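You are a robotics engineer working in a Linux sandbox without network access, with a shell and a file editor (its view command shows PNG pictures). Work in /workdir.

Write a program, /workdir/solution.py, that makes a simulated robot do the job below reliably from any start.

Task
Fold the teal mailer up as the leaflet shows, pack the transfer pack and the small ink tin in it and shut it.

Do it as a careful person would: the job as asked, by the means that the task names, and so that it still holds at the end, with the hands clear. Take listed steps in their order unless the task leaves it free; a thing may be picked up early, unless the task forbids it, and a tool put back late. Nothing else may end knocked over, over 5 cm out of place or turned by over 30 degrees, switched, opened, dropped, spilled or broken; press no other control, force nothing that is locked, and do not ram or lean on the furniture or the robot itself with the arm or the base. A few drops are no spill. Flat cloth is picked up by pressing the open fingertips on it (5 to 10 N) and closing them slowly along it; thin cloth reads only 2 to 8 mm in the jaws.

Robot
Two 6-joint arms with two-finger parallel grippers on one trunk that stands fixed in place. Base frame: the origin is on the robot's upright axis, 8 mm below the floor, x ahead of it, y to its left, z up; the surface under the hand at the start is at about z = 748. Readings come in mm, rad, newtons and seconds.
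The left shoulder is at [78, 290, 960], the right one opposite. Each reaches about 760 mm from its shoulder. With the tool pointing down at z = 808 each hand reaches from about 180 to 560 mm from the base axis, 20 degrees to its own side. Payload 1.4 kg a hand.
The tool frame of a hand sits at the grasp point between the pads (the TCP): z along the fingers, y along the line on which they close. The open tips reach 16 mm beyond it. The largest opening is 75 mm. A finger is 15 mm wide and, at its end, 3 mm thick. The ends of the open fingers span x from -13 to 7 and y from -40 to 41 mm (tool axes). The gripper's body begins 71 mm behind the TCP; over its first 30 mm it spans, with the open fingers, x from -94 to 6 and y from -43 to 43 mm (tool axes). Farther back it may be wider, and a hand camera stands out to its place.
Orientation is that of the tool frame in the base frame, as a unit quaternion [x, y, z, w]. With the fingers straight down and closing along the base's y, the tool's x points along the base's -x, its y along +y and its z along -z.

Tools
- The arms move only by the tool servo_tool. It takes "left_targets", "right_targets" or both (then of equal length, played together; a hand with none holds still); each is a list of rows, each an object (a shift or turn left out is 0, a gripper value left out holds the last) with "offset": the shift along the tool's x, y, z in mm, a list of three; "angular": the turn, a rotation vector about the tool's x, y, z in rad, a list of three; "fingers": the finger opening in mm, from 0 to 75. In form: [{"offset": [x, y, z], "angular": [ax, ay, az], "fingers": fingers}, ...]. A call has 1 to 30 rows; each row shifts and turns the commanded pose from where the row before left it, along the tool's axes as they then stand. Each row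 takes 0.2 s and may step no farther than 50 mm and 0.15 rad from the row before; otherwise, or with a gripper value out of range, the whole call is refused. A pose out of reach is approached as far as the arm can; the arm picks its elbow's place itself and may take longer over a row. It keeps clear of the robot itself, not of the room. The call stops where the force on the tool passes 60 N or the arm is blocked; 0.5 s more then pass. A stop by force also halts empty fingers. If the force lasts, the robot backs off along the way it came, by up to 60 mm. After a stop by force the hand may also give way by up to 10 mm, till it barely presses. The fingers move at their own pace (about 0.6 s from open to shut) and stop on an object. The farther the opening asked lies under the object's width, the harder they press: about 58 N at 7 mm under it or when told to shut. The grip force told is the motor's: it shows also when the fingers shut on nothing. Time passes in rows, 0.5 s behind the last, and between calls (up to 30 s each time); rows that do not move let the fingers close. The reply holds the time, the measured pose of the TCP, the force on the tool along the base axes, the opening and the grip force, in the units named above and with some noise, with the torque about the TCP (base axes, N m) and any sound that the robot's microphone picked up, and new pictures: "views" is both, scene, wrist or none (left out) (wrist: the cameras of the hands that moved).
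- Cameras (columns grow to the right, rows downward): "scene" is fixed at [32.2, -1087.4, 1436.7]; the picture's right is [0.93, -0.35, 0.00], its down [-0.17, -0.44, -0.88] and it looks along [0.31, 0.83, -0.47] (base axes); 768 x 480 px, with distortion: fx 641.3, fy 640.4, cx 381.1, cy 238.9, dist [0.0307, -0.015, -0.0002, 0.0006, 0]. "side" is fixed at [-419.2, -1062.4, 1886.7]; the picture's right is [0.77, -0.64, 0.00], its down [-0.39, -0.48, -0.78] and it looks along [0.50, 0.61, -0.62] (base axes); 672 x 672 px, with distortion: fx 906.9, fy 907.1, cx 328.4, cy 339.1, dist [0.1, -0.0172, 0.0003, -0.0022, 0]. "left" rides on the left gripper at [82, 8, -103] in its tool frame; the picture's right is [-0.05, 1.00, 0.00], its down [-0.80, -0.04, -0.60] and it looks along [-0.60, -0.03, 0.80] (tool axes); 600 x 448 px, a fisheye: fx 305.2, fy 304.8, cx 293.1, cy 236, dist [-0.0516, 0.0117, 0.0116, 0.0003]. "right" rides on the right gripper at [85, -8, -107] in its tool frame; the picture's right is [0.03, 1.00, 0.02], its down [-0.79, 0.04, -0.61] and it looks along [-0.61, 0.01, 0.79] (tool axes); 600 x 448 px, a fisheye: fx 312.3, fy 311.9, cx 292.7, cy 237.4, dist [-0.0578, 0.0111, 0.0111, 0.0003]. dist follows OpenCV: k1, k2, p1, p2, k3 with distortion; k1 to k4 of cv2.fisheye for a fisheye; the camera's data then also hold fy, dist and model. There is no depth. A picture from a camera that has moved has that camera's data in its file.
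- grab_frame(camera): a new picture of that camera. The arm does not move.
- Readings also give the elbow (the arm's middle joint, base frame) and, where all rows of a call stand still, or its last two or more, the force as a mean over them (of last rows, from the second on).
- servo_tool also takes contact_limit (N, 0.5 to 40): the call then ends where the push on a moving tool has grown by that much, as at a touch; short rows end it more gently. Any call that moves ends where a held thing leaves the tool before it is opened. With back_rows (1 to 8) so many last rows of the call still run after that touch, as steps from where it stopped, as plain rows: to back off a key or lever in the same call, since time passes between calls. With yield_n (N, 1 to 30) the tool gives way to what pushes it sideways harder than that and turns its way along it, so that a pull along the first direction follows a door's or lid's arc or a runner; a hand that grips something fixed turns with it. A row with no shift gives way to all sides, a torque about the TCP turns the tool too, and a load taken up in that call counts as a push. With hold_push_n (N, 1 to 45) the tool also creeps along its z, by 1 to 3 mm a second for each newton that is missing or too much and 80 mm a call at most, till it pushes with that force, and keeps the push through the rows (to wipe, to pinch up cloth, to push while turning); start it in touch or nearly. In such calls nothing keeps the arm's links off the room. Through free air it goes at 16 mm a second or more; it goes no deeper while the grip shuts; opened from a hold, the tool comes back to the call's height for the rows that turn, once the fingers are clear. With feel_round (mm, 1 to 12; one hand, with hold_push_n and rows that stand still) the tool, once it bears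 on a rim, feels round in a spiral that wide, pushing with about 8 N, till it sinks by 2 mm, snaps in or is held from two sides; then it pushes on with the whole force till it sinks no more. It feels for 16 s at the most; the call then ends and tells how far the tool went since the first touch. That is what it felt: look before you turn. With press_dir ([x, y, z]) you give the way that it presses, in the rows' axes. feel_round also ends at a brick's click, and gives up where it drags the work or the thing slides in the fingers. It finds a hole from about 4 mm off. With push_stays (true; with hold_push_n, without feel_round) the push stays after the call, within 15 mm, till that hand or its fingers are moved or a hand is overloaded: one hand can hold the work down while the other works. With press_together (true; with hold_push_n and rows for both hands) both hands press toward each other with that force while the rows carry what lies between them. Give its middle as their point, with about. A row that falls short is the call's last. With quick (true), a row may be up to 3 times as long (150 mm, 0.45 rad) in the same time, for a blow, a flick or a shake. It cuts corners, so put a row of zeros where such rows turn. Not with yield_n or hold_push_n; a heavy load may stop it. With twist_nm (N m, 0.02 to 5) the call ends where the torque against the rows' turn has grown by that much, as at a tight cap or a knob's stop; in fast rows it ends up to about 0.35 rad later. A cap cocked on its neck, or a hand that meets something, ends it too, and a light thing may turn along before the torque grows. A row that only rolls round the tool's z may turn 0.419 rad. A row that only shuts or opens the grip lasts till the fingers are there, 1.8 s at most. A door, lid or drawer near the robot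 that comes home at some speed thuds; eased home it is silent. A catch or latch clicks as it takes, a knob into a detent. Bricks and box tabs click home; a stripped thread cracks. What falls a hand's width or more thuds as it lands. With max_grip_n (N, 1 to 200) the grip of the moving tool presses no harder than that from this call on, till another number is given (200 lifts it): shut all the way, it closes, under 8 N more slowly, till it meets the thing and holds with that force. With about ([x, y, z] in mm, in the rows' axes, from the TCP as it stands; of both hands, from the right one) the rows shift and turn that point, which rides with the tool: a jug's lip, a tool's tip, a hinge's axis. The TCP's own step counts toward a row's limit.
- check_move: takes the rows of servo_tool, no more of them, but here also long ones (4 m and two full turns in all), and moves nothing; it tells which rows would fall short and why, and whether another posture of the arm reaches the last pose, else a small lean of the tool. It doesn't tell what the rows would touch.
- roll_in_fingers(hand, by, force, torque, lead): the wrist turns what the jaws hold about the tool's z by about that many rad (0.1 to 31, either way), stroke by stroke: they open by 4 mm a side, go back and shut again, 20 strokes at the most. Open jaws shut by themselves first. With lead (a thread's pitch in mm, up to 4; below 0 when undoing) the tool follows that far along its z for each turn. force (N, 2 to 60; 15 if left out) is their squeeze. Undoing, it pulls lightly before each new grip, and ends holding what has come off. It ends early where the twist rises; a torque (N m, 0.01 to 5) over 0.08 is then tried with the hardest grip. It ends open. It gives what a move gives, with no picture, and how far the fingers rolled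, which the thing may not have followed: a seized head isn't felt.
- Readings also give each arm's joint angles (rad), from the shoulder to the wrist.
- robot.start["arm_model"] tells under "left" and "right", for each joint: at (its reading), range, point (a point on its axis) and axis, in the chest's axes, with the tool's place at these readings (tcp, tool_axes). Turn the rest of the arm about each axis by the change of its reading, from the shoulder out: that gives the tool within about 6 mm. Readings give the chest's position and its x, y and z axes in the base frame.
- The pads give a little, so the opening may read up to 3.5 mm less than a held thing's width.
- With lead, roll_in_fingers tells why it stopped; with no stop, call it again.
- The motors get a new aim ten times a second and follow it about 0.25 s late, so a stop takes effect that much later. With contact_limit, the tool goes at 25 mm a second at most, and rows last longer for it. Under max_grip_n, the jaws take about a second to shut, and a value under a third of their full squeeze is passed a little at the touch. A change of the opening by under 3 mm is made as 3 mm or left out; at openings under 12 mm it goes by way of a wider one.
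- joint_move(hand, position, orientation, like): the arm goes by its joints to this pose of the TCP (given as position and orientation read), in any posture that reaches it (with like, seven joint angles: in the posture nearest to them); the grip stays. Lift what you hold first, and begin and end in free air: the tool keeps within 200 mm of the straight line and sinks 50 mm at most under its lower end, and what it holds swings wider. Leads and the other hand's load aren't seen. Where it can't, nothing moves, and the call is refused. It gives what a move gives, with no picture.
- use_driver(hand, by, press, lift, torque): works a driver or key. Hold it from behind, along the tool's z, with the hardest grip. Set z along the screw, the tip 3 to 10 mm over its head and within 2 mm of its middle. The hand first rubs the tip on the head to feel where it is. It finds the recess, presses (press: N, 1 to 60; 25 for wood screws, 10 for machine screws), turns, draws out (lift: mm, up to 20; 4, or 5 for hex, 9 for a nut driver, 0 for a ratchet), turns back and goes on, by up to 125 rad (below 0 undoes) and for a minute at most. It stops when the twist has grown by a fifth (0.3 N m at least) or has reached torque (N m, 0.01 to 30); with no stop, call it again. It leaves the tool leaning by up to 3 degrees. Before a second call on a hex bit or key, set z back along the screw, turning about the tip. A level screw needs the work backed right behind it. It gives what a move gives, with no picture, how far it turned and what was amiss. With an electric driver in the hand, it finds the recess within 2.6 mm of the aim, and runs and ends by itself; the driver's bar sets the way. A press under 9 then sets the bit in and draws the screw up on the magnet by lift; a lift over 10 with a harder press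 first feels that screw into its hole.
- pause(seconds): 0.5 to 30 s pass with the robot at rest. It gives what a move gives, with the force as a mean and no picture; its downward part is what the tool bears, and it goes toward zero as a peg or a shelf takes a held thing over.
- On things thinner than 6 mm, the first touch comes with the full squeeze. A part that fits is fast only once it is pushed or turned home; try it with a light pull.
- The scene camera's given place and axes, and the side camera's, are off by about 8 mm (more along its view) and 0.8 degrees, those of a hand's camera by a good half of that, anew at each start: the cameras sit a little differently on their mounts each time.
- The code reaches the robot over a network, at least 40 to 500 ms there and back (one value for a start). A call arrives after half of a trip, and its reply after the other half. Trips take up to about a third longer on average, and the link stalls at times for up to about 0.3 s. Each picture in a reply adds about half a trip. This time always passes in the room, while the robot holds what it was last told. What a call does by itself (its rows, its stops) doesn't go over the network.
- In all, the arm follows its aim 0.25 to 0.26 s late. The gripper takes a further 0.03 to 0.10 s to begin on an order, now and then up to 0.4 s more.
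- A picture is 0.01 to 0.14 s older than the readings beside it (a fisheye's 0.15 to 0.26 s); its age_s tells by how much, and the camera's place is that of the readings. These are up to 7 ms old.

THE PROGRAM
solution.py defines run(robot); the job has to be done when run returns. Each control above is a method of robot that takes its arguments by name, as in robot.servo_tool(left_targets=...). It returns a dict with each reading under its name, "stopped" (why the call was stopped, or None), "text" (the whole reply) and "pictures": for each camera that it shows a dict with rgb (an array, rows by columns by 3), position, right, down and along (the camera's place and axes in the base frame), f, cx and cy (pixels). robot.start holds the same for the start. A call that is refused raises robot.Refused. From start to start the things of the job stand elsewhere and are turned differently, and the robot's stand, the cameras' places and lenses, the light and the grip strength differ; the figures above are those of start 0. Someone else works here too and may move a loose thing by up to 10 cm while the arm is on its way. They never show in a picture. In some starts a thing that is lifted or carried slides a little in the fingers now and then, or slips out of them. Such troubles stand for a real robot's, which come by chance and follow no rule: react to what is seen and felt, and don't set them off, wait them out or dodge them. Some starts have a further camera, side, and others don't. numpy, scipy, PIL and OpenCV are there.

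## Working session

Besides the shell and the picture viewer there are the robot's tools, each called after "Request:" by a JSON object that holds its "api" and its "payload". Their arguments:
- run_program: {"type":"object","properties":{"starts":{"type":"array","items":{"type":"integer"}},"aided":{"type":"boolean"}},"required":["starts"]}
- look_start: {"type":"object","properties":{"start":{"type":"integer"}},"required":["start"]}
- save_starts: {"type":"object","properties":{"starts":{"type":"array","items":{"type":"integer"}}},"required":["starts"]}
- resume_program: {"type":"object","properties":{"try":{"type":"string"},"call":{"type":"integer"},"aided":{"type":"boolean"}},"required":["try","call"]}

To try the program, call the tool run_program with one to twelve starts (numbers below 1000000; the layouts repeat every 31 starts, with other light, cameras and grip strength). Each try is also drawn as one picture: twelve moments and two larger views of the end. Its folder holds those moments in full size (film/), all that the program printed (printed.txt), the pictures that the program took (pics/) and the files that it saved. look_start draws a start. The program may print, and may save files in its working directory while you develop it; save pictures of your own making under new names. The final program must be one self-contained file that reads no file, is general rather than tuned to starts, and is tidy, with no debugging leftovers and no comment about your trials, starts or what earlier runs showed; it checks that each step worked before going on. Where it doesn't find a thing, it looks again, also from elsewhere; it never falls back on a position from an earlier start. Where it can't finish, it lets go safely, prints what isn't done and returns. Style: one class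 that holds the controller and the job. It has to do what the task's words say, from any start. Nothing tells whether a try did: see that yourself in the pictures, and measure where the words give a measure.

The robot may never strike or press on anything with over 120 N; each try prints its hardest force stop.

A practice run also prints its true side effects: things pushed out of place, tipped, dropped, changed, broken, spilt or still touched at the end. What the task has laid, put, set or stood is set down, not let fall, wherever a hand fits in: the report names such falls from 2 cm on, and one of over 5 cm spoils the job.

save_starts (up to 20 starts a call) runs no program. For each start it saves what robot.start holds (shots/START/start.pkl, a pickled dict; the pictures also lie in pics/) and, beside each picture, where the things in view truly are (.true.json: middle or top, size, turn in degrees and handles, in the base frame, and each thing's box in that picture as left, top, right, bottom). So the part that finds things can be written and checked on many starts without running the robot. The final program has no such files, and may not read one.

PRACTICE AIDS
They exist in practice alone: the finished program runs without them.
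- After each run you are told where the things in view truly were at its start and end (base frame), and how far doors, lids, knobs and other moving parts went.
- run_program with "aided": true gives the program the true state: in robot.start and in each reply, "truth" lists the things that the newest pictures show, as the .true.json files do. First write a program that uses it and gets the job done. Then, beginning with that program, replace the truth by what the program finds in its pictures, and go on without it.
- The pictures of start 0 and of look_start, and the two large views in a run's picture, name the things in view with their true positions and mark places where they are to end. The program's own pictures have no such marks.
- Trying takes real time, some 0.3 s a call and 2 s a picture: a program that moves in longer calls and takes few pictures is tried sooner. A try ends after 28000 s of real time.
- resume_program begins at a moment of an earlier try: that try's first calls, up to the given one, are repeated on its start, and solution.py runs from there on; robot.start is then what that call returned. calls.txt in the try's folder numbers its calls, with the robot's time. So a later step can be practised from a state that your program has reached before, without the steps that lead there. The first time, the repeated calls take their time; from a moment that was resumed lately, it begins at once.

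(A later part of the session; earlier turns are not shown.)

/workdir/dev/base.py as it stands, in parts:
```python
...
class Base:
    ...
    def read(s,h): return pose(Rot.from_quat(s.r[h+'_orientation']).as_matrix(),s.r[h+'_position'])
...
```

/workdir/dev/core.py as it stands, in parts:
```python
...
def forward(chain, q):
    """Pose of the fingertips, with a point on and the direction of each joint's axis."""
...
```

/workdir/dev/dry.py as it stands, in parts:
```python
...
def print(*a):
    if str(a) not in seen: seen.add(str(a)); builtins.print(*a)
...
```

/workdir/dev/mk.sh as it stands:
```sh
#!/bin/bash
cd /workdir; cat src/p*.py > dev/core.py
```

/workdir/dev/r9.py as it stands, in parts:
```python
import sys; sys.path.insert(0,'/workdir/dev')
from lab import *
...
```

```bash
cd /workdir; cat src/p1_geometry.py src/p20_vision.py
```

```text
"""Folds the teal mailer up, packs the transfer pack and the ink tin, and shuts it.

Lengths are in mm, forces in N. The mailer's frame has its origin in the middle
of the floor panel: x along the width, y toward the lid, z up.
"""
import re
from collections import namedtuple
from contextlib import suppress

import cv2
import numpy as np
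from scipy.ndimage import map_coordinates
from scipy.sparse import csr_matrix
from scipy.sparse.csgraph import dijkstra
from scipy.spatial.transform import Rotation

DEG = np.pi / 180
HANDS = ("left", "right")
UP = np.array([0.0, 0.0, 1.0])


# ------------------------------------------------------------------ poses

def rot(v):
    """Rotation matrix of a rotation vector."""
    v = np.asarray(v, float)
    a = np.sqrt(v @ v)
    if a < 1e-12:
        return np.eye(3)
    x, y, z = v / a
    k = np.array([[0, -z, y], [z, 0, -x], [-y, x, 0]])
    return np.eye(3) + np.sin(a) * k + (1 - np.cos(a)) * k @ k


def rotvec(r):
    v = np.array([r[2, 1] - r[1, 2], r[0, 2] - r[2, 0], r[1, 0] - r[0, 1]]) / 2
    s, c = np.sqrt(v @ v), (r[0, 0] + r[1, 1] + r[2, 2] - 1) / 2
    if s < 1e-3 and c < 0:
        return Rotation.from_matrix(r[:3, :3]).as_rotvec()
    return v * (np.arctan2(s, c) / s if s > 1e-12 else 1)


def pose(r=None, p=(0, 0, 0)):
    t = np.eye(4)
    if r is not None:
        t[:3, :3] = r
    t[:3, 3] = p
    return t


def shift(x=0, y=0, z=0):
    return pose(None, (x, y, z))


def twist(x):
    return pose(rot(x[:3]), x[3:6])


def flat_pose(x, y, z, yaw):
    return pose(rot([0, 0, yaw * DEG]), (x, y, z))


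def yaw_of(t):
    return np.arctan2(t[1, 0], t[0, 0]) / DEG


def inv(t):
    return pose(t[:3, :3].T, -t[:3, :3].T @ t[:3, 3])


def apply(t, p):
    return np.asarray(p, float) @ t[:3, :3].T + t[:3, 3]


def unit(v):
    v = np.asarray(v, float)
    return v / np.maximum(np.linalg.norm(v, axis=-1, keepdims=True), 1e-12)


def wrap(degrees):
    return (degrees + 180) % 360 - 180


def heading(degrees):
    return np.array([np.cos(degrees * DEG), np.sin(degrees * DEG), 0.0])


def apart(a, b):
    """How far two places of the mailer differ, at about its side walls."""
    return np.linalg.norm((a - b)[:2, 3]) + 100 * DEG * abs(wrap(yaw_of(a) - yaw_of(b)))


def blend(a, b, s):
    turn = rot(s * rotvec(a[:3, :3].T @ b[:3, :3]))
    return pose(a[:3, :3] @ turn, a[:3, 3] + s * (b[:3, 3] - a[:3, 3]))


def aim(camera_side, lean=0, lean_to=0):
    """Tool axes: fingers down, the camera toward one heading, the wrist leant toward another."""
    x = heading(camera_side)
    return rot(lean * DEG * heading(lean_to + 90)) @ np.array([x, np.cross(-UP, x), -UP]).T


# ------------------------------------------------------------------ the arms

JOINTS = [0, 1, 3, 4, 5, 6]
TIP = shift(z=16)                                   # from the TCP to the fingers' ends
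STIFFNESS = np.array([80, 80, 80, 17, 17, 14]) * 1e3  # N mm per rad
FRICTION_LAG = np.array([0.003, 0.012, 0.006, 0.004, 0.006, 0.006])
RANGE_MARGIN = np.c_[[0.04, 0.04, 0.5, 0.04, 0.04, 0.04], [-0.04] * 6]    # the elbow is never quite stretched
TRUNK = ((158, 780, 843), (132, 692, 780), (182, 0, 692))    # its parts' fronts, bottoms and tops, with some room
TRUNK_HALF_WIDTH = 460
HAND_BODY = np.array([(x, y, -87.0) for x in (10, -94) for y in (-55, 55)])    # its corners next to the fingers
LINK_MASS = np.array([1.4, 1.0, 0.47, 0.4, 0.6])
# An arm's errors: joint offsets (6), sag per N m (4), its mount (6), its camera's mount (6).
ERROR_MEAN = np.r_[np.zeros(6), np.array([0.08, 0.1, 0.65, 0.8]) * DEG, np.zeros(12)]
ERROR_SPREAD = np.r_[[2 * DEG] * 6, np.array([0.07, 0.1, 0.2, 0.4]) * DEG,
                     np.array([0.4, 0.5, 0.01]) * DEG, [10.0, 8.0, 6.0], [0.3 * DEG] * 3, [2.5, 2.5, 5.0]]


def arm_chain(start, hand):
    m, chest = start["arm_model"][hand], np.array(start["chest position"])
    u, _, vt = np.linalg.svd(np.array(m["tool_axes"]).T)
    return {"at": np.array(m["at"])[JOINTS], "range": np.array(m["range"])[JOINTS] + RANGE_MARGIN,
            "point": np.array(m["point"])[JOINTS] + chest, "axis": unit(np.array(m["axis"])[JOINTS]),
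            "tip": pose(u @ vt, np.array(m["tcp"]) + chest) @ TIP}


def forward(chain, q):
    """Pose of the fingertips, with a point on and the direction of each joint's axis."""
    r, p, points, axes = np.eye(3), np.zeros(3), [], []
    for axis, point, angle in zip(chain["axis"], chain["point"], q - chain["at"]):
        points.append(r @ point + p)
        axes.append(r @ axis)
        turn = rot(axis * angle)
        p, r = p + r @ (point - turn @ point), r @ turn
    return pose(r, p) @ chain["tip"], np.array(points), np.array(axes)


def inverse(chain, goal, q, steps=25):
    """Joint angles near q for a fingertip pose, and by how much they miss it."""
    q = np.array(q, float)
    for _ in range(steps):
        t, points, axes = forward(chain, q)
        e = np.r_[goal[:3, 3] - t[:3, 3], 200 * rotvec(goal[:3, :3] @ t[:3, :3].T)]
        if e @ e < 2e-3:
            break
        j = np.r_[np.cross(axes, t[:3, 3] - points).T, 200 * axes.T]
        d = np.linalg.solve(j.T @ j + 10 * np.eye(6), j.T @ e)
        q = np.clip(q + d * min(1, 0.5 / max(np.abs(d).max(), 1e-9)), *chain["range"].T)
    return q, np.sqrt(e @ e)


def joint_error(chain, errors, q):
    """How far the links stand from the motors' readings: offsets, and sag under their weight."""
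    t, p, a = forward(chain, q)
    centres = np.array([(p[1] + p[2]) / 2, (p[2] + p[3]) / 2, (p[3] + p[4]) / 2, p[5], apply(t, [-44, 0, -116])])
    torque = [9.81e-3 * (LINK_MASS[j - 1:] @ (centres[j - 1:] - p[j])) @ [a[j][1], -a[j][0], 0] for j in range(1, 5)]
    return errors[:6] + np.r_[0, errors[6:10] * torque, 0]


def true_tip(chain, errors, q):
    return twist(errors[10:16]) @ forward(chain, q + joint_error(chain, errors, q))[0]


def finger_hull(side, opening):
    """Corners of one finger in the fingertips' frame."""
    corners = [(7, 0, 0), (-7, 0, 0), (7, 4, 0), (-7, 4, 0), (10, 0, -82), (-60, 0, -82), (-50, 0, -58),
               (10, 22, -62), (10, 22, -82), (-60, 22, -82)]
    return np.array([(x, side * (y + opening / 2), z) for x, y, z in corners], float)


def arm_balls(chain, q):
    """Balls (x, y, z, radius) that cover an arm from the elbow to the root of the fingers."""
    t, p, a = forward(chain, q)
    body = [(x, y, -96, 24) for x in (-10, -44, -78) for y in (-28, 28)]
    body += [(-44, 0, -130, 33), (-44, 0, -165, 33), (-44, 0, -195, 35), (15, 0, -130, 12), (50, 0, -130, 12)]
    body = np.array(body + [(93, 0, -130, 24)], float)
    links = [(*(p[3] + s * (p[2] - p[3])), 40) for s in np.linspace(0, 1, 7)] + [(*p[4], 42)]
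    return np.r_[links, np.c_[apply(t, body[:, :3]), body[:, 3]]]


def meets_trunk(chain, q):
    """Whether the robot would turn an aim down for being too near its own trunk."""
    x, y, z, radius = arm_balls(chain, q).T
    abreast = np.abs(y) - radius < TRUNK_HALF_WIDTH
    return any((abreast & (x - radius < front) & (z + radius > low) & (z - radius < high)).any() for front, low, high in TRUNK)


# ------------------------------------------------------------------ the mailer

HALF_CARD = 1.5
WALL = 63.0


def die_line():
    """The blank's panels: name -> (parent, point on the crease, crease direction, outline)."""
    def both(half):
        return half + [(-x, y) for x, y in half[::-1]]

    panels = {
        "floor": (None, (0, 61.4), (-1, 0), both([(103.2, -61.4), (103.2, 61.4)])),
        "front": ("floor", (0, -61.4), (-1, 0), both([(99.8, -124.4), (99.8, -61.4)])),
        "back": ("floor", (0, 61.4), (1, 0), both([(99.8, 61.4), (99.8, 124.5)])),
        "lid": ("back", (0, 124.5), (1, 0), both([(92, 124.5), (92, 244.2)])),
        "tuck": ("lid", (0, 244.2), (1, 0), both([(88.5, 244.2), (88.5, 284), (84, 296), (72, 301)])),
    }
    ear = [(99.8, 64.5), (153, 64.5), (157, 68), (157, 106.5), (131, 120), (99.8, 122.5)]
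    beside = {
        "outer": ("floor", 103.2, [(103.2, -61.4), (166.2, -61.4), (166.2, 61.4), (103.2, 61.4)]),
        "top": ("outer", 166.2, [(166.2, -58), (172.9, -58), (172.9, 58), (166.2, 58)]),
        "inner": ("top", 172.9, [(172.9, -58), (234, -55), (234, 55), (172.9, 58)]),
        "front ear": ("front", 99.8, [(x, -y) for x, y in ear[::-1]]),
        "back ear": ("back", 99.8, ear),
        "wing": ("lid", 92, [(92, 128), (105, 132), (118, 141.5), (132, 157), (146.5, 178), (146.5, 220), (92, 238)]),
    }
    for side, s in (("left", -1), ("right", 1)):
        for name, (parent, crease, outline) in beside.items():
            parent = f"{side} {parent}" if parent in beside else parent
            panels[f"{side} {name}"] = (parent, (s * crease, 0), (0, -s), [(s * x, y) for x, y in outline[::s]])
    return {name: (parent, np.array([*point, 0.0]), np.array([*axis, 0.0]), np.array(outline, float))
            for name, (parent, point, axis, outline) in panels.items()}


PANELS = die_line()
FLAT = dict.fromkeys(PANELS, 0.0)


def panel_poses(floor, angles):
    """For each panel, the pose that takes it from the flat blank to where it stands. The floor can tip backward."""
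    poses = {}
    for name, (parent, point, axis, _) in PANELS.items():
        r = rot(axis * angles[name] * DEG)
        poses[name] = poses.get(parent, floor) @ pose(r, point - r @ point)
    return poses


def placed(panel, point, angles):
    """Where a point of the flat blank gets to, in the mailer's frame, with some creases bent."""
    return apply(panel_poses(np.eye(4), {**FLAT, **angles})[panel], point)


def edge_samples(step=5.0):
    """Points along all panels' edges, in the flat blank: panel number, point, outward direction."""
    rows = []
    for k, (_, _, _, outline) in enumerate(PANELS.values()):
        for a, b in zip(outline, np.roll(outline, -1, 0)):
            length, t = np.linalg.norm(b - a), unit(b - a)
            if length > 10:
                rows += [(k, *(a + t * s), 0, t[1], -t[0], 0) for s in np.linspace(3, length - 3, int(length / step))]
    rows = np.array(rows)
    notch = (np.abs(rows[:, 1]) < 13) & (rows[:, 2] < -120)
    tab = (np.abs(rows[:, 1]) > 233) & (np.abs(np.abs(rows[:, 2]) - 31.5) < 12)
    rows = rows[~notch & ~tab]
    return rows[:, 0].astype(int), rows[:, 1:4], rows[:, 4:7]


EDGE_PANEL, EDGE_POINT, EDGE_OUT = edge_samples()


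def card_depth(poses, eye, points):
    """Where the rays from the eye through the points first meet card, as a share of the way."""
    depth = np.full(len(points), np.inf)
    for name, t in poses.items():
        outline = PANELS[name][3]
        o, d = apply(inv(t), eye), (points - eye) @ t[:3, :3]
        s = (np.sign(o[2]) * HALF_CARD - o[2]) / np.where(np.abs(d[:, 2]) < 1e-6, 1e-6, d[:, 2])
        hit = o[:2] + s[:, None] * d[:, :2]
        along = np.roll(outline, -1, 0) - outline
        out = np.c_[along[:, 1], -along[:, 0]]
        inside = (hit @ out.T <= (outline * out).sum(1)).all(1) & (s > 0)
        depth = np.where(inside, np.minimum(depth, s), depth)
    return depth


# ------------------------------------------------------------------ pictures

AGAINST_ROOM, CUT_EDGE, SHADE_STEP = range(3)         # how a panel's edge shows
GRID_CORNER, CELL = np.array([0.0, -850.0]), 6.0      # the grid in which the table is charted


def camera_pose(picture):
    u, _, vt = np.linalg.svd(np.array([picture["right"], picture["down"], picture["along"]], float).T)
    return pose(u @ vt, picture["position"])


def project(view, points, camera=None):
    c = apply(inv(view["pose"] if camera is None else camera), points)
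    d = view["dist"]
    if view["model"] == "fisheye":
        r = np.maximum(np.hypot(c[..., 0], c[..., 1]), 1e-9)
        angle = np.arctan2(r, c[..., 2])
        a2 = np.minimum(angle, 1.4) ** 2
        scale = angle * (1 + a2 * (d[0] + a2 * (d[1] + a2 * (d[2] + a2 * d[3])))) / r
        x, y = c[..., 0] * scale, c[..., 1] * scale
    else:
        z = np.maximum(c[..., 2], 1.0)
        a, b = c[..., 0] / z, c[..., 1] / z
        r2 = np.minimum(a * a + b * b, 1.5)
        k = 1 + r2 * (d[0] + r2 * (d[1] + r2 * d[4]))
        x = a * k + 2 * d[2] * a * b + d[3] * (r2 + 2 * a * a)
        y = b * k + d[2] * (r2 + 2 * b * b) + 2 * d[3] * a * b
    return np.clip(np.stack([view["f"] * x + view["cx"], view["fy"] * y + view["cy"]], -1), -1e4, 1e4)


def sample(image, uv):
    """Values of an image at an array of pixel positions; zero outside it."""
    grid = uv.astype(np.float32).reshape(len(uv), -1, 2)
    return cv2.remap(image, grid[..., 0], grid[..., 1], cv2.INTER_LINEAR).reshape(uv.shape[:-1] + image.shape[2:])


def white_balance(picture):
    """Gains that take out a hand camera's colour cast, going by the grey gripper at the bottom of its picture."""
    grey = picture["rgb"][-53:-8, 230:370].reshape(-1, 3).astype(np.float32)
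    gains = (1.02, 1.0, 0.95) / (1 + grey[grey.sum(1) <= np.percentile(grey.sum(1), 90)].mean(0))
    return gains / gains.mean()


def make_view(picture, gains, camera, hulls=(), balls=()):
    """A picture ready for measuring: its colours, its tealness, and where the robot doesn't hide it."""
    view = {k: picture[k] for k in ("f", "fy", "cx", "cy", "dist", "model")}
    rgb = cv2.GaussianBlur((picture["rgb"] * gains).astype(np.float32), (0, 0), 0.7)
    chroma = rgb[..., 1] + rgb[..., 2] - 2 * rgb[..., 0]
    view.update(pose=camera, rgb=rgb, chroma=chroma, teal=chroma / (rgb.sum(-1) + 20))
    clear = np.zeros(rgb.shape[:2], np.uint8)
    clear[3:-3, 3:-3] = 1
    if view["model"] == "fisheye":
        rows, columns = np.indices(clear.shape)
        clear[np.hypot(columns - view["cx"], rows - view["cy"]) > 1.02 * view["f"]] = 0
    for hull in hulls:
        dense = np.concatenate([(s * hull[:, None] + (1 - s) * hull[None]).reshape(-1, 3) for s in (0.25, 0.5)])
        cv2.fillConvexPoly(clear, cv2.convexHull(project(view, dense).astype(np.int32)), 0)
    for *centre, radius in balls:
        ahead = apply(inv(camera), centre)
        if ahead[2] > 0:
            u, v = project(view, centre)
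            cv2.circle(clear, (int(u), int(v)), int(view["f"] * np.arcsin(min(1, radius / np.linalg.norm(ahead)))), 0, -1)
    view["clear"] = cv2.erode(clear, np.ones((11, 11), np.uint8)).astype(np.float32)
    view["evidence"] = view["clear"] * np.where(view["teal"] > 0.24, 1, np.where(rgb.sum(-1) > 230, -1, -0.4)).astype(np.float32)
    return view


def outline_in(view, poses, numbers=np.arange(len(EDGE_PANEL))):
    """The edge samples that should show: numbers, points in the blank, pixels, normals, and how each shows."""
    eye = view["pose"][:3, 3]
    t = np.array(list(poses.values()))[EDGE_PANEL[numbers]]
    back = eye - np.einsum("nij,nj->ni", t[:, :3, :3], EDGE_POINT[numbers]) - t[:, :3, 3]
    distance, facing = np.linalg.norm(back, axis=1), (unit(back) * t[:, :3, 2]).sum(1)
    local = EDGE_POINT[numbers] + np.sign(facing)[:, None] * HALF_CARD * UP
    points = np.einsum("nij,nj->ni", t[:, :3, :3], local) + t[:, :3, 3]
    out = np.einsum("nij,nj->ni", t[:, :3, :3], EDGE_OUT[numbers])
    along = np.cross(t[:, :3, 2], out)
    aside = unit(np.cross(along, points - eye))
    aside *= (np.sign((aside * out).sum(1)) * distance / view["f"])[:, None]
    probes = np.r_[points - 2.5 * aside, points + 0.7 * aside, points + 3 * aside + 2 * unit(aside)]
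    within, *beyond = (card_depth(poses, eye, probes).reshape(3, -1) - 1) * distance
    kind = np.where(np.min(beyond, 0) == np.inf, AGAINST_ROOM, np.where((unit(back) * out).sum(1) > 0.25, CUT_EDGE, SHADE_STEP))
    shown = (np.abs(facing) > 0.12) & (np.min(beyond, 0) > 12) & (np.abs(within) < np.where(kind == AGAINST_ROOM, np.inf, 14))
    uv = project(view, points)
    tangent = project(view, points + along) - uv
    normal = unit(np.c_[tangent[:, 1], -tangent[:, 0]])
    normal *= np.sign(((project(view, points + aside) - uv) * normal).sum(1))[:, None]
    shown &= sample(view["clear"], uv) > 0.99
    return numbers[shown], local[shown], uv[shown], normal[shown], kind[shown]


def find_edges(view, uv, normal, kind, reach):
    """Along each normal, the offset in pixels to where a panel's teal ends; NaN where it doesn't."""
    if not len(uv):
        return np.zeros(0)
    s, kind = np.arange(-reach - 3, reach + 3.01, 0.5), kind[:, None]
    grid = uv[:, None] + s[None, :, None] * normal[:, None]
    teal, chroma, clear = (sample(view[k], grid) for k in ("teal", "chroma", "clear"))
    drop = chroma[:, 5:-7] - chroma[:, 7:-5]
    drop = np.where(kind == SHADE_STEP, np.abs(drop), drop)
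    ends = np.where(kind == AGAINST_ROOM, teal[:, 12:] < 0.45 * teal[:, :-12],
                    (drop > 3 + 0.08 * chroma[:, 6:-6]) & (np.abs(s[6:-6]) <= 5))
    score = drop * ends * (teal[:, :-12] > 0.2) * (clear[:, 12:] > 0.99) * (1 - 0.5 * np.abs(s[6:-6]) / reach)
    rows, k = np.arange(len(uv)), np.clip(score.argmax(1), 1, drop.shape[1] - 2)
    a, b, c = drop[rows, k - 1], drop[rows, k], drop[rows, k + 1]
    offset = s[k + 6] + 0.25 * np.clip((a - c) / np.minimum(a - 2 * b + c, -1e-3), -2, 2)
    return np.where(score[rows, k] > 3, offset, np.nan)


def fit_mailer(views, floor, angles, spread, loose=None, slack=(0.35, 1.6), reaches=(12, 8, 5, 3, 2)):
    """Pulls the model's outline onto the pictures' edges.

    spread: how far the floor may be off (x, y, z, yaw); loose: the same for creases, by name;
    slack: the same for each camera (degrees, mm).
    """
    loose = loose or {}
    own = 4 + len(loose)
    sigma = np.r_[spread, list(loose.values()), np.tile([slack[0] * DEG] * 3 + [slack[1]] * 3 + [0.3], len(views))]

    def state(z):
        x = z * sigma
        bent = {**angles, **{name: angles[name] + a for name, a in zip(loose, x[4:own])}}
        rest = x[own:].reshape(-1, 7)
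        return floor @ flat_pose(*x[:4]), bent, [v["pose"] @ twist(r) for v, r in zip(views, rest)], rest[:, 6]

    def misses(z, found):
        where, bent, cameras, bleed = state(z)
        poses = np.array(list(panel_poses(where, bent).values()))
        parts = []
        for view, camera, b, (numbers, local, target, normal) in zip(views, cameras, bleed, found):
            t = poses[EDGE_PANEL[numbers]]
            points = np.einsum("nij,nj->ni", t[:, :3, :3], local) + t[:, :3, 3]
            parts.append(((project(view, points, camera) - target) * normal).sum(1) + b)
        return np.concatenate(parts)

    z, eye = np.zeros(len(sigma)), np.eye(len(sigma))
    for reach in reaches:
        where, bent, cameras, _ = state(z)
        poses, found, expected = panel_poses(where, bent), [], []
        for view, camera in zip(views, cameras):
            numbers, local, uv, normal, kind = outline_in({**view, "pose": camera}, poses)
            offset = find_edges(view, uv, normal, kind, reach)
            ok = np.isfinite(offset)
            found.append((numbers[ok], local[ok], uv[ok] + offset[ok, None] * normal[ok], normal[ok]))
            expected.append(numbers[ok | (kind != SHADE_STEP)])
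        scale = max(0.7, reach / 4)
        for _ in range(3):
            r = misses(z, found)
            j = np.array([(misses(z + 1e-3 * e, found) - r) / 1e-3 for e in eye]).T
            step = np.zeros(len(z))
            for _ in range(4):
                w = 1 / (scale ** 2 + (r + j @ step) ** 2) / 2
                information = j.T @ (j * w[:, None]) + eye
                step = -np.linalg.solve(information, j.T @ (w * r) + z)
            z = z + step
    where, bent, cameras, _ = state(z)
    matched = np.concatenate([f[0] for f in found])[np.abs(misses(z, found)) < 1.6]
    hits, due = (np.bincount(EDGE_PANEL[n], minlength=len(PANELS)) for n in (matched, np.concatenate(expected)))
    covariance = np.linalg.inv(information) * np.outer(sigma, sigma)
    return {"floor": where, "angles": bent, "cameras": cameras, "covariance": covariance,
            "hits": dict(zip(PANELS, hits)), "due": dict(zip(PANELS, due)),
            "count": hits.sum(), "share": hits.sum() / max(due.sum(), 1)}


def table_grid(z, cell):
    """Points of the table's plane in front of the robot, rows along x and columns along y."""
    x, y = np.meshgrid(np.arange(0, 1100, cell), np.arange(0, 1600, cell), indexing="ij")
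    return np.stack([x + GRID_CORNER[0], y + GRID_CORNER[1], np.full(x.shape, z)], -1)


def search_blank(view, z):
    """The flat blank's best rough place in a picture, and how much of it is seen there (0 to 1)."""
    grid, half = table_grid(z, CELL), 54
    evidence = np.pad(sample(view["evidence"], project(view, grid)), half)
    best = (0.0, None)
    for yaw in range(0, 360, 4):
        shape = np.zeros((2 * half + 1,) * 2, np.float32)
        for _, _, _, outline in PANELS.values():
            corners = outline @ rot([0, 0, yaw * DEG])[:2, :2].T / CELL + half
            cv2.fillConvexPoly(shape, np.round(corners[:, ::-1] * 16).astype(np.int32), 1.0, shift=4)
        _, score, _, (column, row) = cv2.minMaxLoc(cv2.matchTemplate(evidence, shape / shape.sum(), cv2.TM_CCORR))
        if score > best[0]:
            best = (score, flat_pose(*grid[row, column], yaw))
    return best[::-1]


def sight_blank(view, floor, rough):
    """The camera's pose in the flat blank's frame, with a weight matrix; None if the blank doesn't fit."""
    fit = fit_mailer([view], floor, dict.fromkeys(PANELS, 0.0), [1e-3] * 4, slack=(4, 25),
                     reaches=(30, 22, 14, 8, 5, 3, 2, 2) if rough else (16, 10, 5, 3, 2, 2))
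    if fit["count"] < 70 or fit["share"] < 0.65:
        return None
    covariance = fit["covariance"][4:10, 4:10] + np.diag([(0.15 * DEG) ** 2] * 3 + [0.7 ** 2] * 3)
    return inv(floor) @ fit["cameras"][0], np.linalg.cholesky(np.linalg.inv(covariance)).T


# ------------------------------------------------------------------ the table and the things on it

Thing = namedtuple("Thing", "centre yaw length width")
PACK, TIN = "transfer pack", "small ink tin"
THING_HEIGHT = 18.0
# The ranges of length, of width, of their ratio, and of the share of that rectangle that is filled.
THING_SHAPES = {PACK: ((84, 124), (43, 69), (1.5, 2.3), (0.85, 1.01)), TIN: ((41, 68), (40, 65), (1.0, 1.2), (0.68, 0.89))}


def on_plane(view, uv, z):
    """Where the rays through a fisheye's pixels meet a level plane."""
    xy = (uv - (view["cx"], view["cy"])) / (view["f"], view["fy"])
    angles = np.linspace(0, 1.4, 100)
    angle = np.interp(np.linalg.norm(xy, axis=1), angles * np.polyval([*view["dist"][::-1], 1], angles ** 2), angles)
    rays = np.c_[unit(xy) * np.sin(angle)[:, None], np.cos(angle)] @ view["pose"][:3, :3].T
    return view["pose"][:3, 3] + rays * (z - view["pose"][2, 3]) / np.minimum(rays[:, 2:], -0.05)


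def off_table_colour(view, z):
    """How each pixel's two hues and its brightness differ from the bare table's; the table stays within 1."""
    def terms(uv):
        u, v = np.moveaxis((uv - (view["cx"], view["cy"])) / view["f"], -1, 0)
        return np.stack([np.full(u.shape, 5.0), u, v, u * u, u * v, v * v], -1)

    red, green, blue = np.moveaxis(np.log(view["rgb"] + 8), -1, 0)
    colour = np.dstack([(red - green) / 0.06, (green - blue) / 0.09, green / 1.8])
    grid = table_grid(z, 10.0).reshape(-1, 3)
    grid = grid[(np.abs(grid[:, 0] - 480) < 220) & (np.abs(grid[:, 1]) < 650) & (unit(view["pose"][:3, 3] - grid)[:, 2] > 0.4)]
    uv = project(view, grid)
    uv = uv[(sample(view["clear"], uv) > 0.99) & (sample(view["teal"], uv) < 0.1)]
    if len(uv) < 30:
        return np.zeros(colour.shape)
    seen, a, shading = sample(colour, uv), terms(uv), np.zeros((6, 3))
    few = seen[::1 + len(seen) // 300]
    usual = few[(np.linalg.norm(few[:, None] - few, axis=2) < 0.5).sum(1).argmax()]
    for _ in range(4):
        near = np.linalg.norm(seen - usual - a @ shading, axis=1) < 0.8
        shading = np.linalg.solve(a[near].T @ a[near] + 2 * np.eye(6), a[near].T @ (seen[near] - usual))
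    off = colour - usual - terms(np.dstack(np.indices(red.shape)[::-1])) @ shading
    off[..., :2] /= 1 - 1.8 * np.clip(off[..., 2:], -0.6, 0)    # shadows have a hue of their own
    return off


def disc(size):
    return cv2.getStructuringElement(cv2.MORPH_ELLIPSE, (size, size))


def recognise(outline, z):
    """The things, with their names, that an outline on the table may be."""
    centre, sides, yaw = cv2.minAreaRect(outline)
    thing = Thing(np.r_[centre, z], yaw + 90 * (sides[1] > sides[0]), max(sides), min(sides))
    shape = thing.length, thing.width, thing.length / thing.width, cv2.contourArea(outline) / np.prod(sides)
    return [(name, thing) for name, limits in THING_SHAPES.items() if all(low <= x < high for x, (low, high) in zip(shape, limits))]


def things_in(view, z):
    """The pack and the tin, where they show whole in a hand's picture, lying at a height."""
    odd = (np.linalg.norm(off_table_colour(view, z), axis=2) > 1.05) & (view["teal"] < 0.17)
    odd = cv2.morphologyEx(odd.astype(np.uint8), cv2.MORPH_OPEN, disc(3))
    contours = cv2.findContours(cv2.morphologyEx(odd, cv2.MORPH_CLOSE, disc(5)), cv2.RETR_LIST, cv2.CHAIN_APPROX_NONE)[0]
    for contour in contours:
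        if cv2.contourArea(on_plane(view, contour[:, 0], z)[:, :2].astype(np.float32)) < 14000:
            cv2.drawContours(odd, [contour], 0, 1, -1)
    count, labels, stats, _ = cv2.connectedComponentsWithStats(cv2.morphologyEx(odd, cv2.MORPH_OPEN, disc(9)))
    found, warmth = {}, (view["rgb"][..., 0] - view["rgb"][..., 2]) / (view["rgb"].sum(-1) + 20)
    for label in np.flatnonzero((stats[:, 4] > 250) & (stats[:, 4] < 45000)):
        uv = cv2.findContours((labels == label).astype(np.uint8), cv2.RETR_EXTERNAL, cv2.CHAIN_APPROX_NONE)[0][0][:, 0]
        foot, top = (cv2.convexHull(on_plane(view, uv, z + h)[:, :2].astype(np.float32)) for h in (2, THING_HEIGHT))
        area, both = cv2.intersectConvexConvex(foot, top)
        if area > 600 and sample(view["clear"], uv).mean() > 0.9 and np.percentile(warmth[labels == label], 95) > 0.085:
            for name, thing in recognise(both, z) or recognise(top, z):    # its sides may not stand out from the table
                found.setdefault(name, []).append(thing)
    return found


def draw_blank(floors):
    """The cells of the table's grid that the flat blank covers at any of some places."""
    grid = table_grid(0, CELL)
    cells = np.zeros(grid.shape[:2], np.uint8)
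    for floor in floors:
        for _, _, _, outline in PANELS.values():
            corners = (outline @ floor[:2, :2].T + floor[:2, 3] - grid[0, 0, :2]) / CELL
            cv2.fillConvexPoly(cells, np.round(corners[:, ::-1] * 16).astype(np.int32), 1, shift=4)
    return cells > 0


def distance_from(cells):
    """Each cell's distance from a region of the grid; below zero inside it."""
    outside, inside = (cv2.distanceTransform(c.astype(np.uint8), cv2.DIST_L2, cv2.DIST_MASK_PRECISE) for c in (~cells, cells))
    return np.float32(CELL) * np.where(cells, 0.5 - inside, outside - 0.5)


def look_up(chart, points):
    return map_coordinates(chart, np.moveaxis((np.asarray(points)[..., :2] - GRID_CORNER) / CELL, -1, 0), order=1, mode="nearest")


def behind_edge(grid, votes):
    """How far each cell lies behind the table's near edge: the straight line that best parts the votes for and against."""
    near, lines = (np.abs(grid[..., 1]) < 600) & (np.abs(grid[..., 0] - 350) < 250), []
    for turn in range(-40, 41):
        depth = grid @ heading(turn)
        order = np.argsort(depth[near])
        before = np.cumsum(votes[near][order])
        lines.append((before.min(), depth - depth[near][order][before.argmin()]))
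    return min(lines, key=lambda line: line[0])[1]


def chart_table(views, floor, things):
    """Two charts of the table: how far each cell is from its edge, and from whatever else stands on it."""
    grid = table_grid(floor[2, 3] - HALF_CARD, CELL)
    votes = np.zeros(grid.shape[:2])
    for view in views:
        uv, steep = project(view, grid), unit(view["pose"][:3, 3] - grid)[..., 2]
        bare = sample(np.linalg.norm(off_table_colour(view, grid[0, 0, 2]), axis=2).astype(np.float32), uv) < 1.05
        votes += np.where(bare, 1.0, -0.7) * (sample(view["clear"], uv) > 0.99) * steep ** 2
    bare = cv2.morphologyEx((votes > 0).astype(np.uint8), cv2.MORPH_CLOSE, disc(5))
    loose = distance_from(draw_blank([floor])) < 14
    for thing in things:
        loose |= np.linalg.norm(grid - thing.centre, axis=2) < thing.length / 2 + 35
    behind = behind_edge(grid, np.clip(votes, -1, 1) * ~loose)
    bare[behind < 0] = 0
    labels = cv2.connectedComponents(cv2.morphologyEx(bare | loose, cv2.MORPH_OPEN, disc(9)))[1]
    free = labels == np.median(labels[loose])
    top = cv2.fillConvexPoly(np.zeros_like(bare), cv2.convexHull(cv2.findNonZero(bare * (free & ~loose))), 1) > 0
    return distance_from(~top), distance_from(((behind > 70) & ~free) | (grid[..., 0] < 100))
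```

```bash
cd /workdir; python3 - <<'E'
import ast,re,collections
s=open('solution.py').read()
t=ast.parse(s)
words=collections.Counter(re.findall(r'[A-Za-z_]\w*',s))
for n in ast.walk(t):
    if isinstance(n,(ast.FunctionDef,ast.ClassDef)) and words[n.name]<2: print('unused def',n.name)
    if isinstance(n,ast.Name) and isinstance(n.ctx,ast.Store) and words[n.id]<2: print('unused name',n.id,n.lineno)
    if isinstance(n,ast.FunctionDef):
        used={m.id for m in ast.walk(n) if isinstance(m,ast.Name) and isinstance(m.ctx,ast.Load)}
        for a in n.args.args:
            if a.arg not in used and a.arg!='self': print('unused arg',n.name,a.arg)
        for m in ast.walk(n):
            if isinstance(m,ast.Name) and isinstance(m.ctx,ast.Store) and m.id not in used and m.id!='_': print('unused local',n.name,m.id)
st={n.attr for n in ast.walk(t) if isinstance(n,ast.Attribute) and isinstance(n.ctx,ast.Store)}
ld={n.attr for n in ast.walk(t) if isinstance(n,ast.Attribute) and isinstance(n.ctx,ast.Load)}
print('attrs never read',st-ld)
print([n.name for n in ast.walk(t) if isinstance(n,ast.ClassDef)])
E
grep -n -i "print(\|open(\|truth\|debug\|trial\|earlier\|pickle\|imwrite\|TODO" solution.py
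```

```text
unused local arm_balls a
unused local things_in count
unused def __init__
attrs never read set()
['MailerJob']
1039:        print(f"Trying again: {trouble}.")
1159:    def look(self, *hands, at=(), earlier=()):
1164:        self.measure(hands or HANDS, at, earlier)
1170:        self.look(hand, at=[f"{hand} wall"], earlier=[self.view(hand)])
1172:    def measure(self, hands, parts, earlier=()):
1175:        self.views = [*earlier, *map(self.view, hands)]
2013:            print("The mailer is folded, packed and shut.")
2016:            print(f"Giving up: {trouble}. Not done: {'; '.join(left)}.")
```

```bash
cd /workdir; python3 - <<'E'
import sys
sys.path.insert(0,'/workdir/dev'); from ed import *
sub('''the root of the fingers."""
    t, p, a = forward(chain, q)''','''the root of the fingers."""
    t, p, _ = forward(chain, q)''')
sub("count, labels, stats, _ = cv2.conn","_, labels, stats, _ = cv2.conn")
E
dev/mk.sh && diff dev/core.py solution.py; cp dev/core.py solution.py; python3 -c "import ast;ast.parse(open('solution.py').read())"
```

```text
175c175
<     t, p, _ = forward(chain, q)
---
>     t, p, a = forward(chain, q)
535c535
<     _, labels, stats, _ = cv2.connectedComponentsWithStats(cv2.morphologyEx(odd, cv2.MORPH_OPEN, disc(9)))
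---
>     count, labels, stats, _ = cv2.connectedComponentsWithStats(cv2.morphologyEx(odd, cv2.MORPH_OPEN, disc(9)))
```

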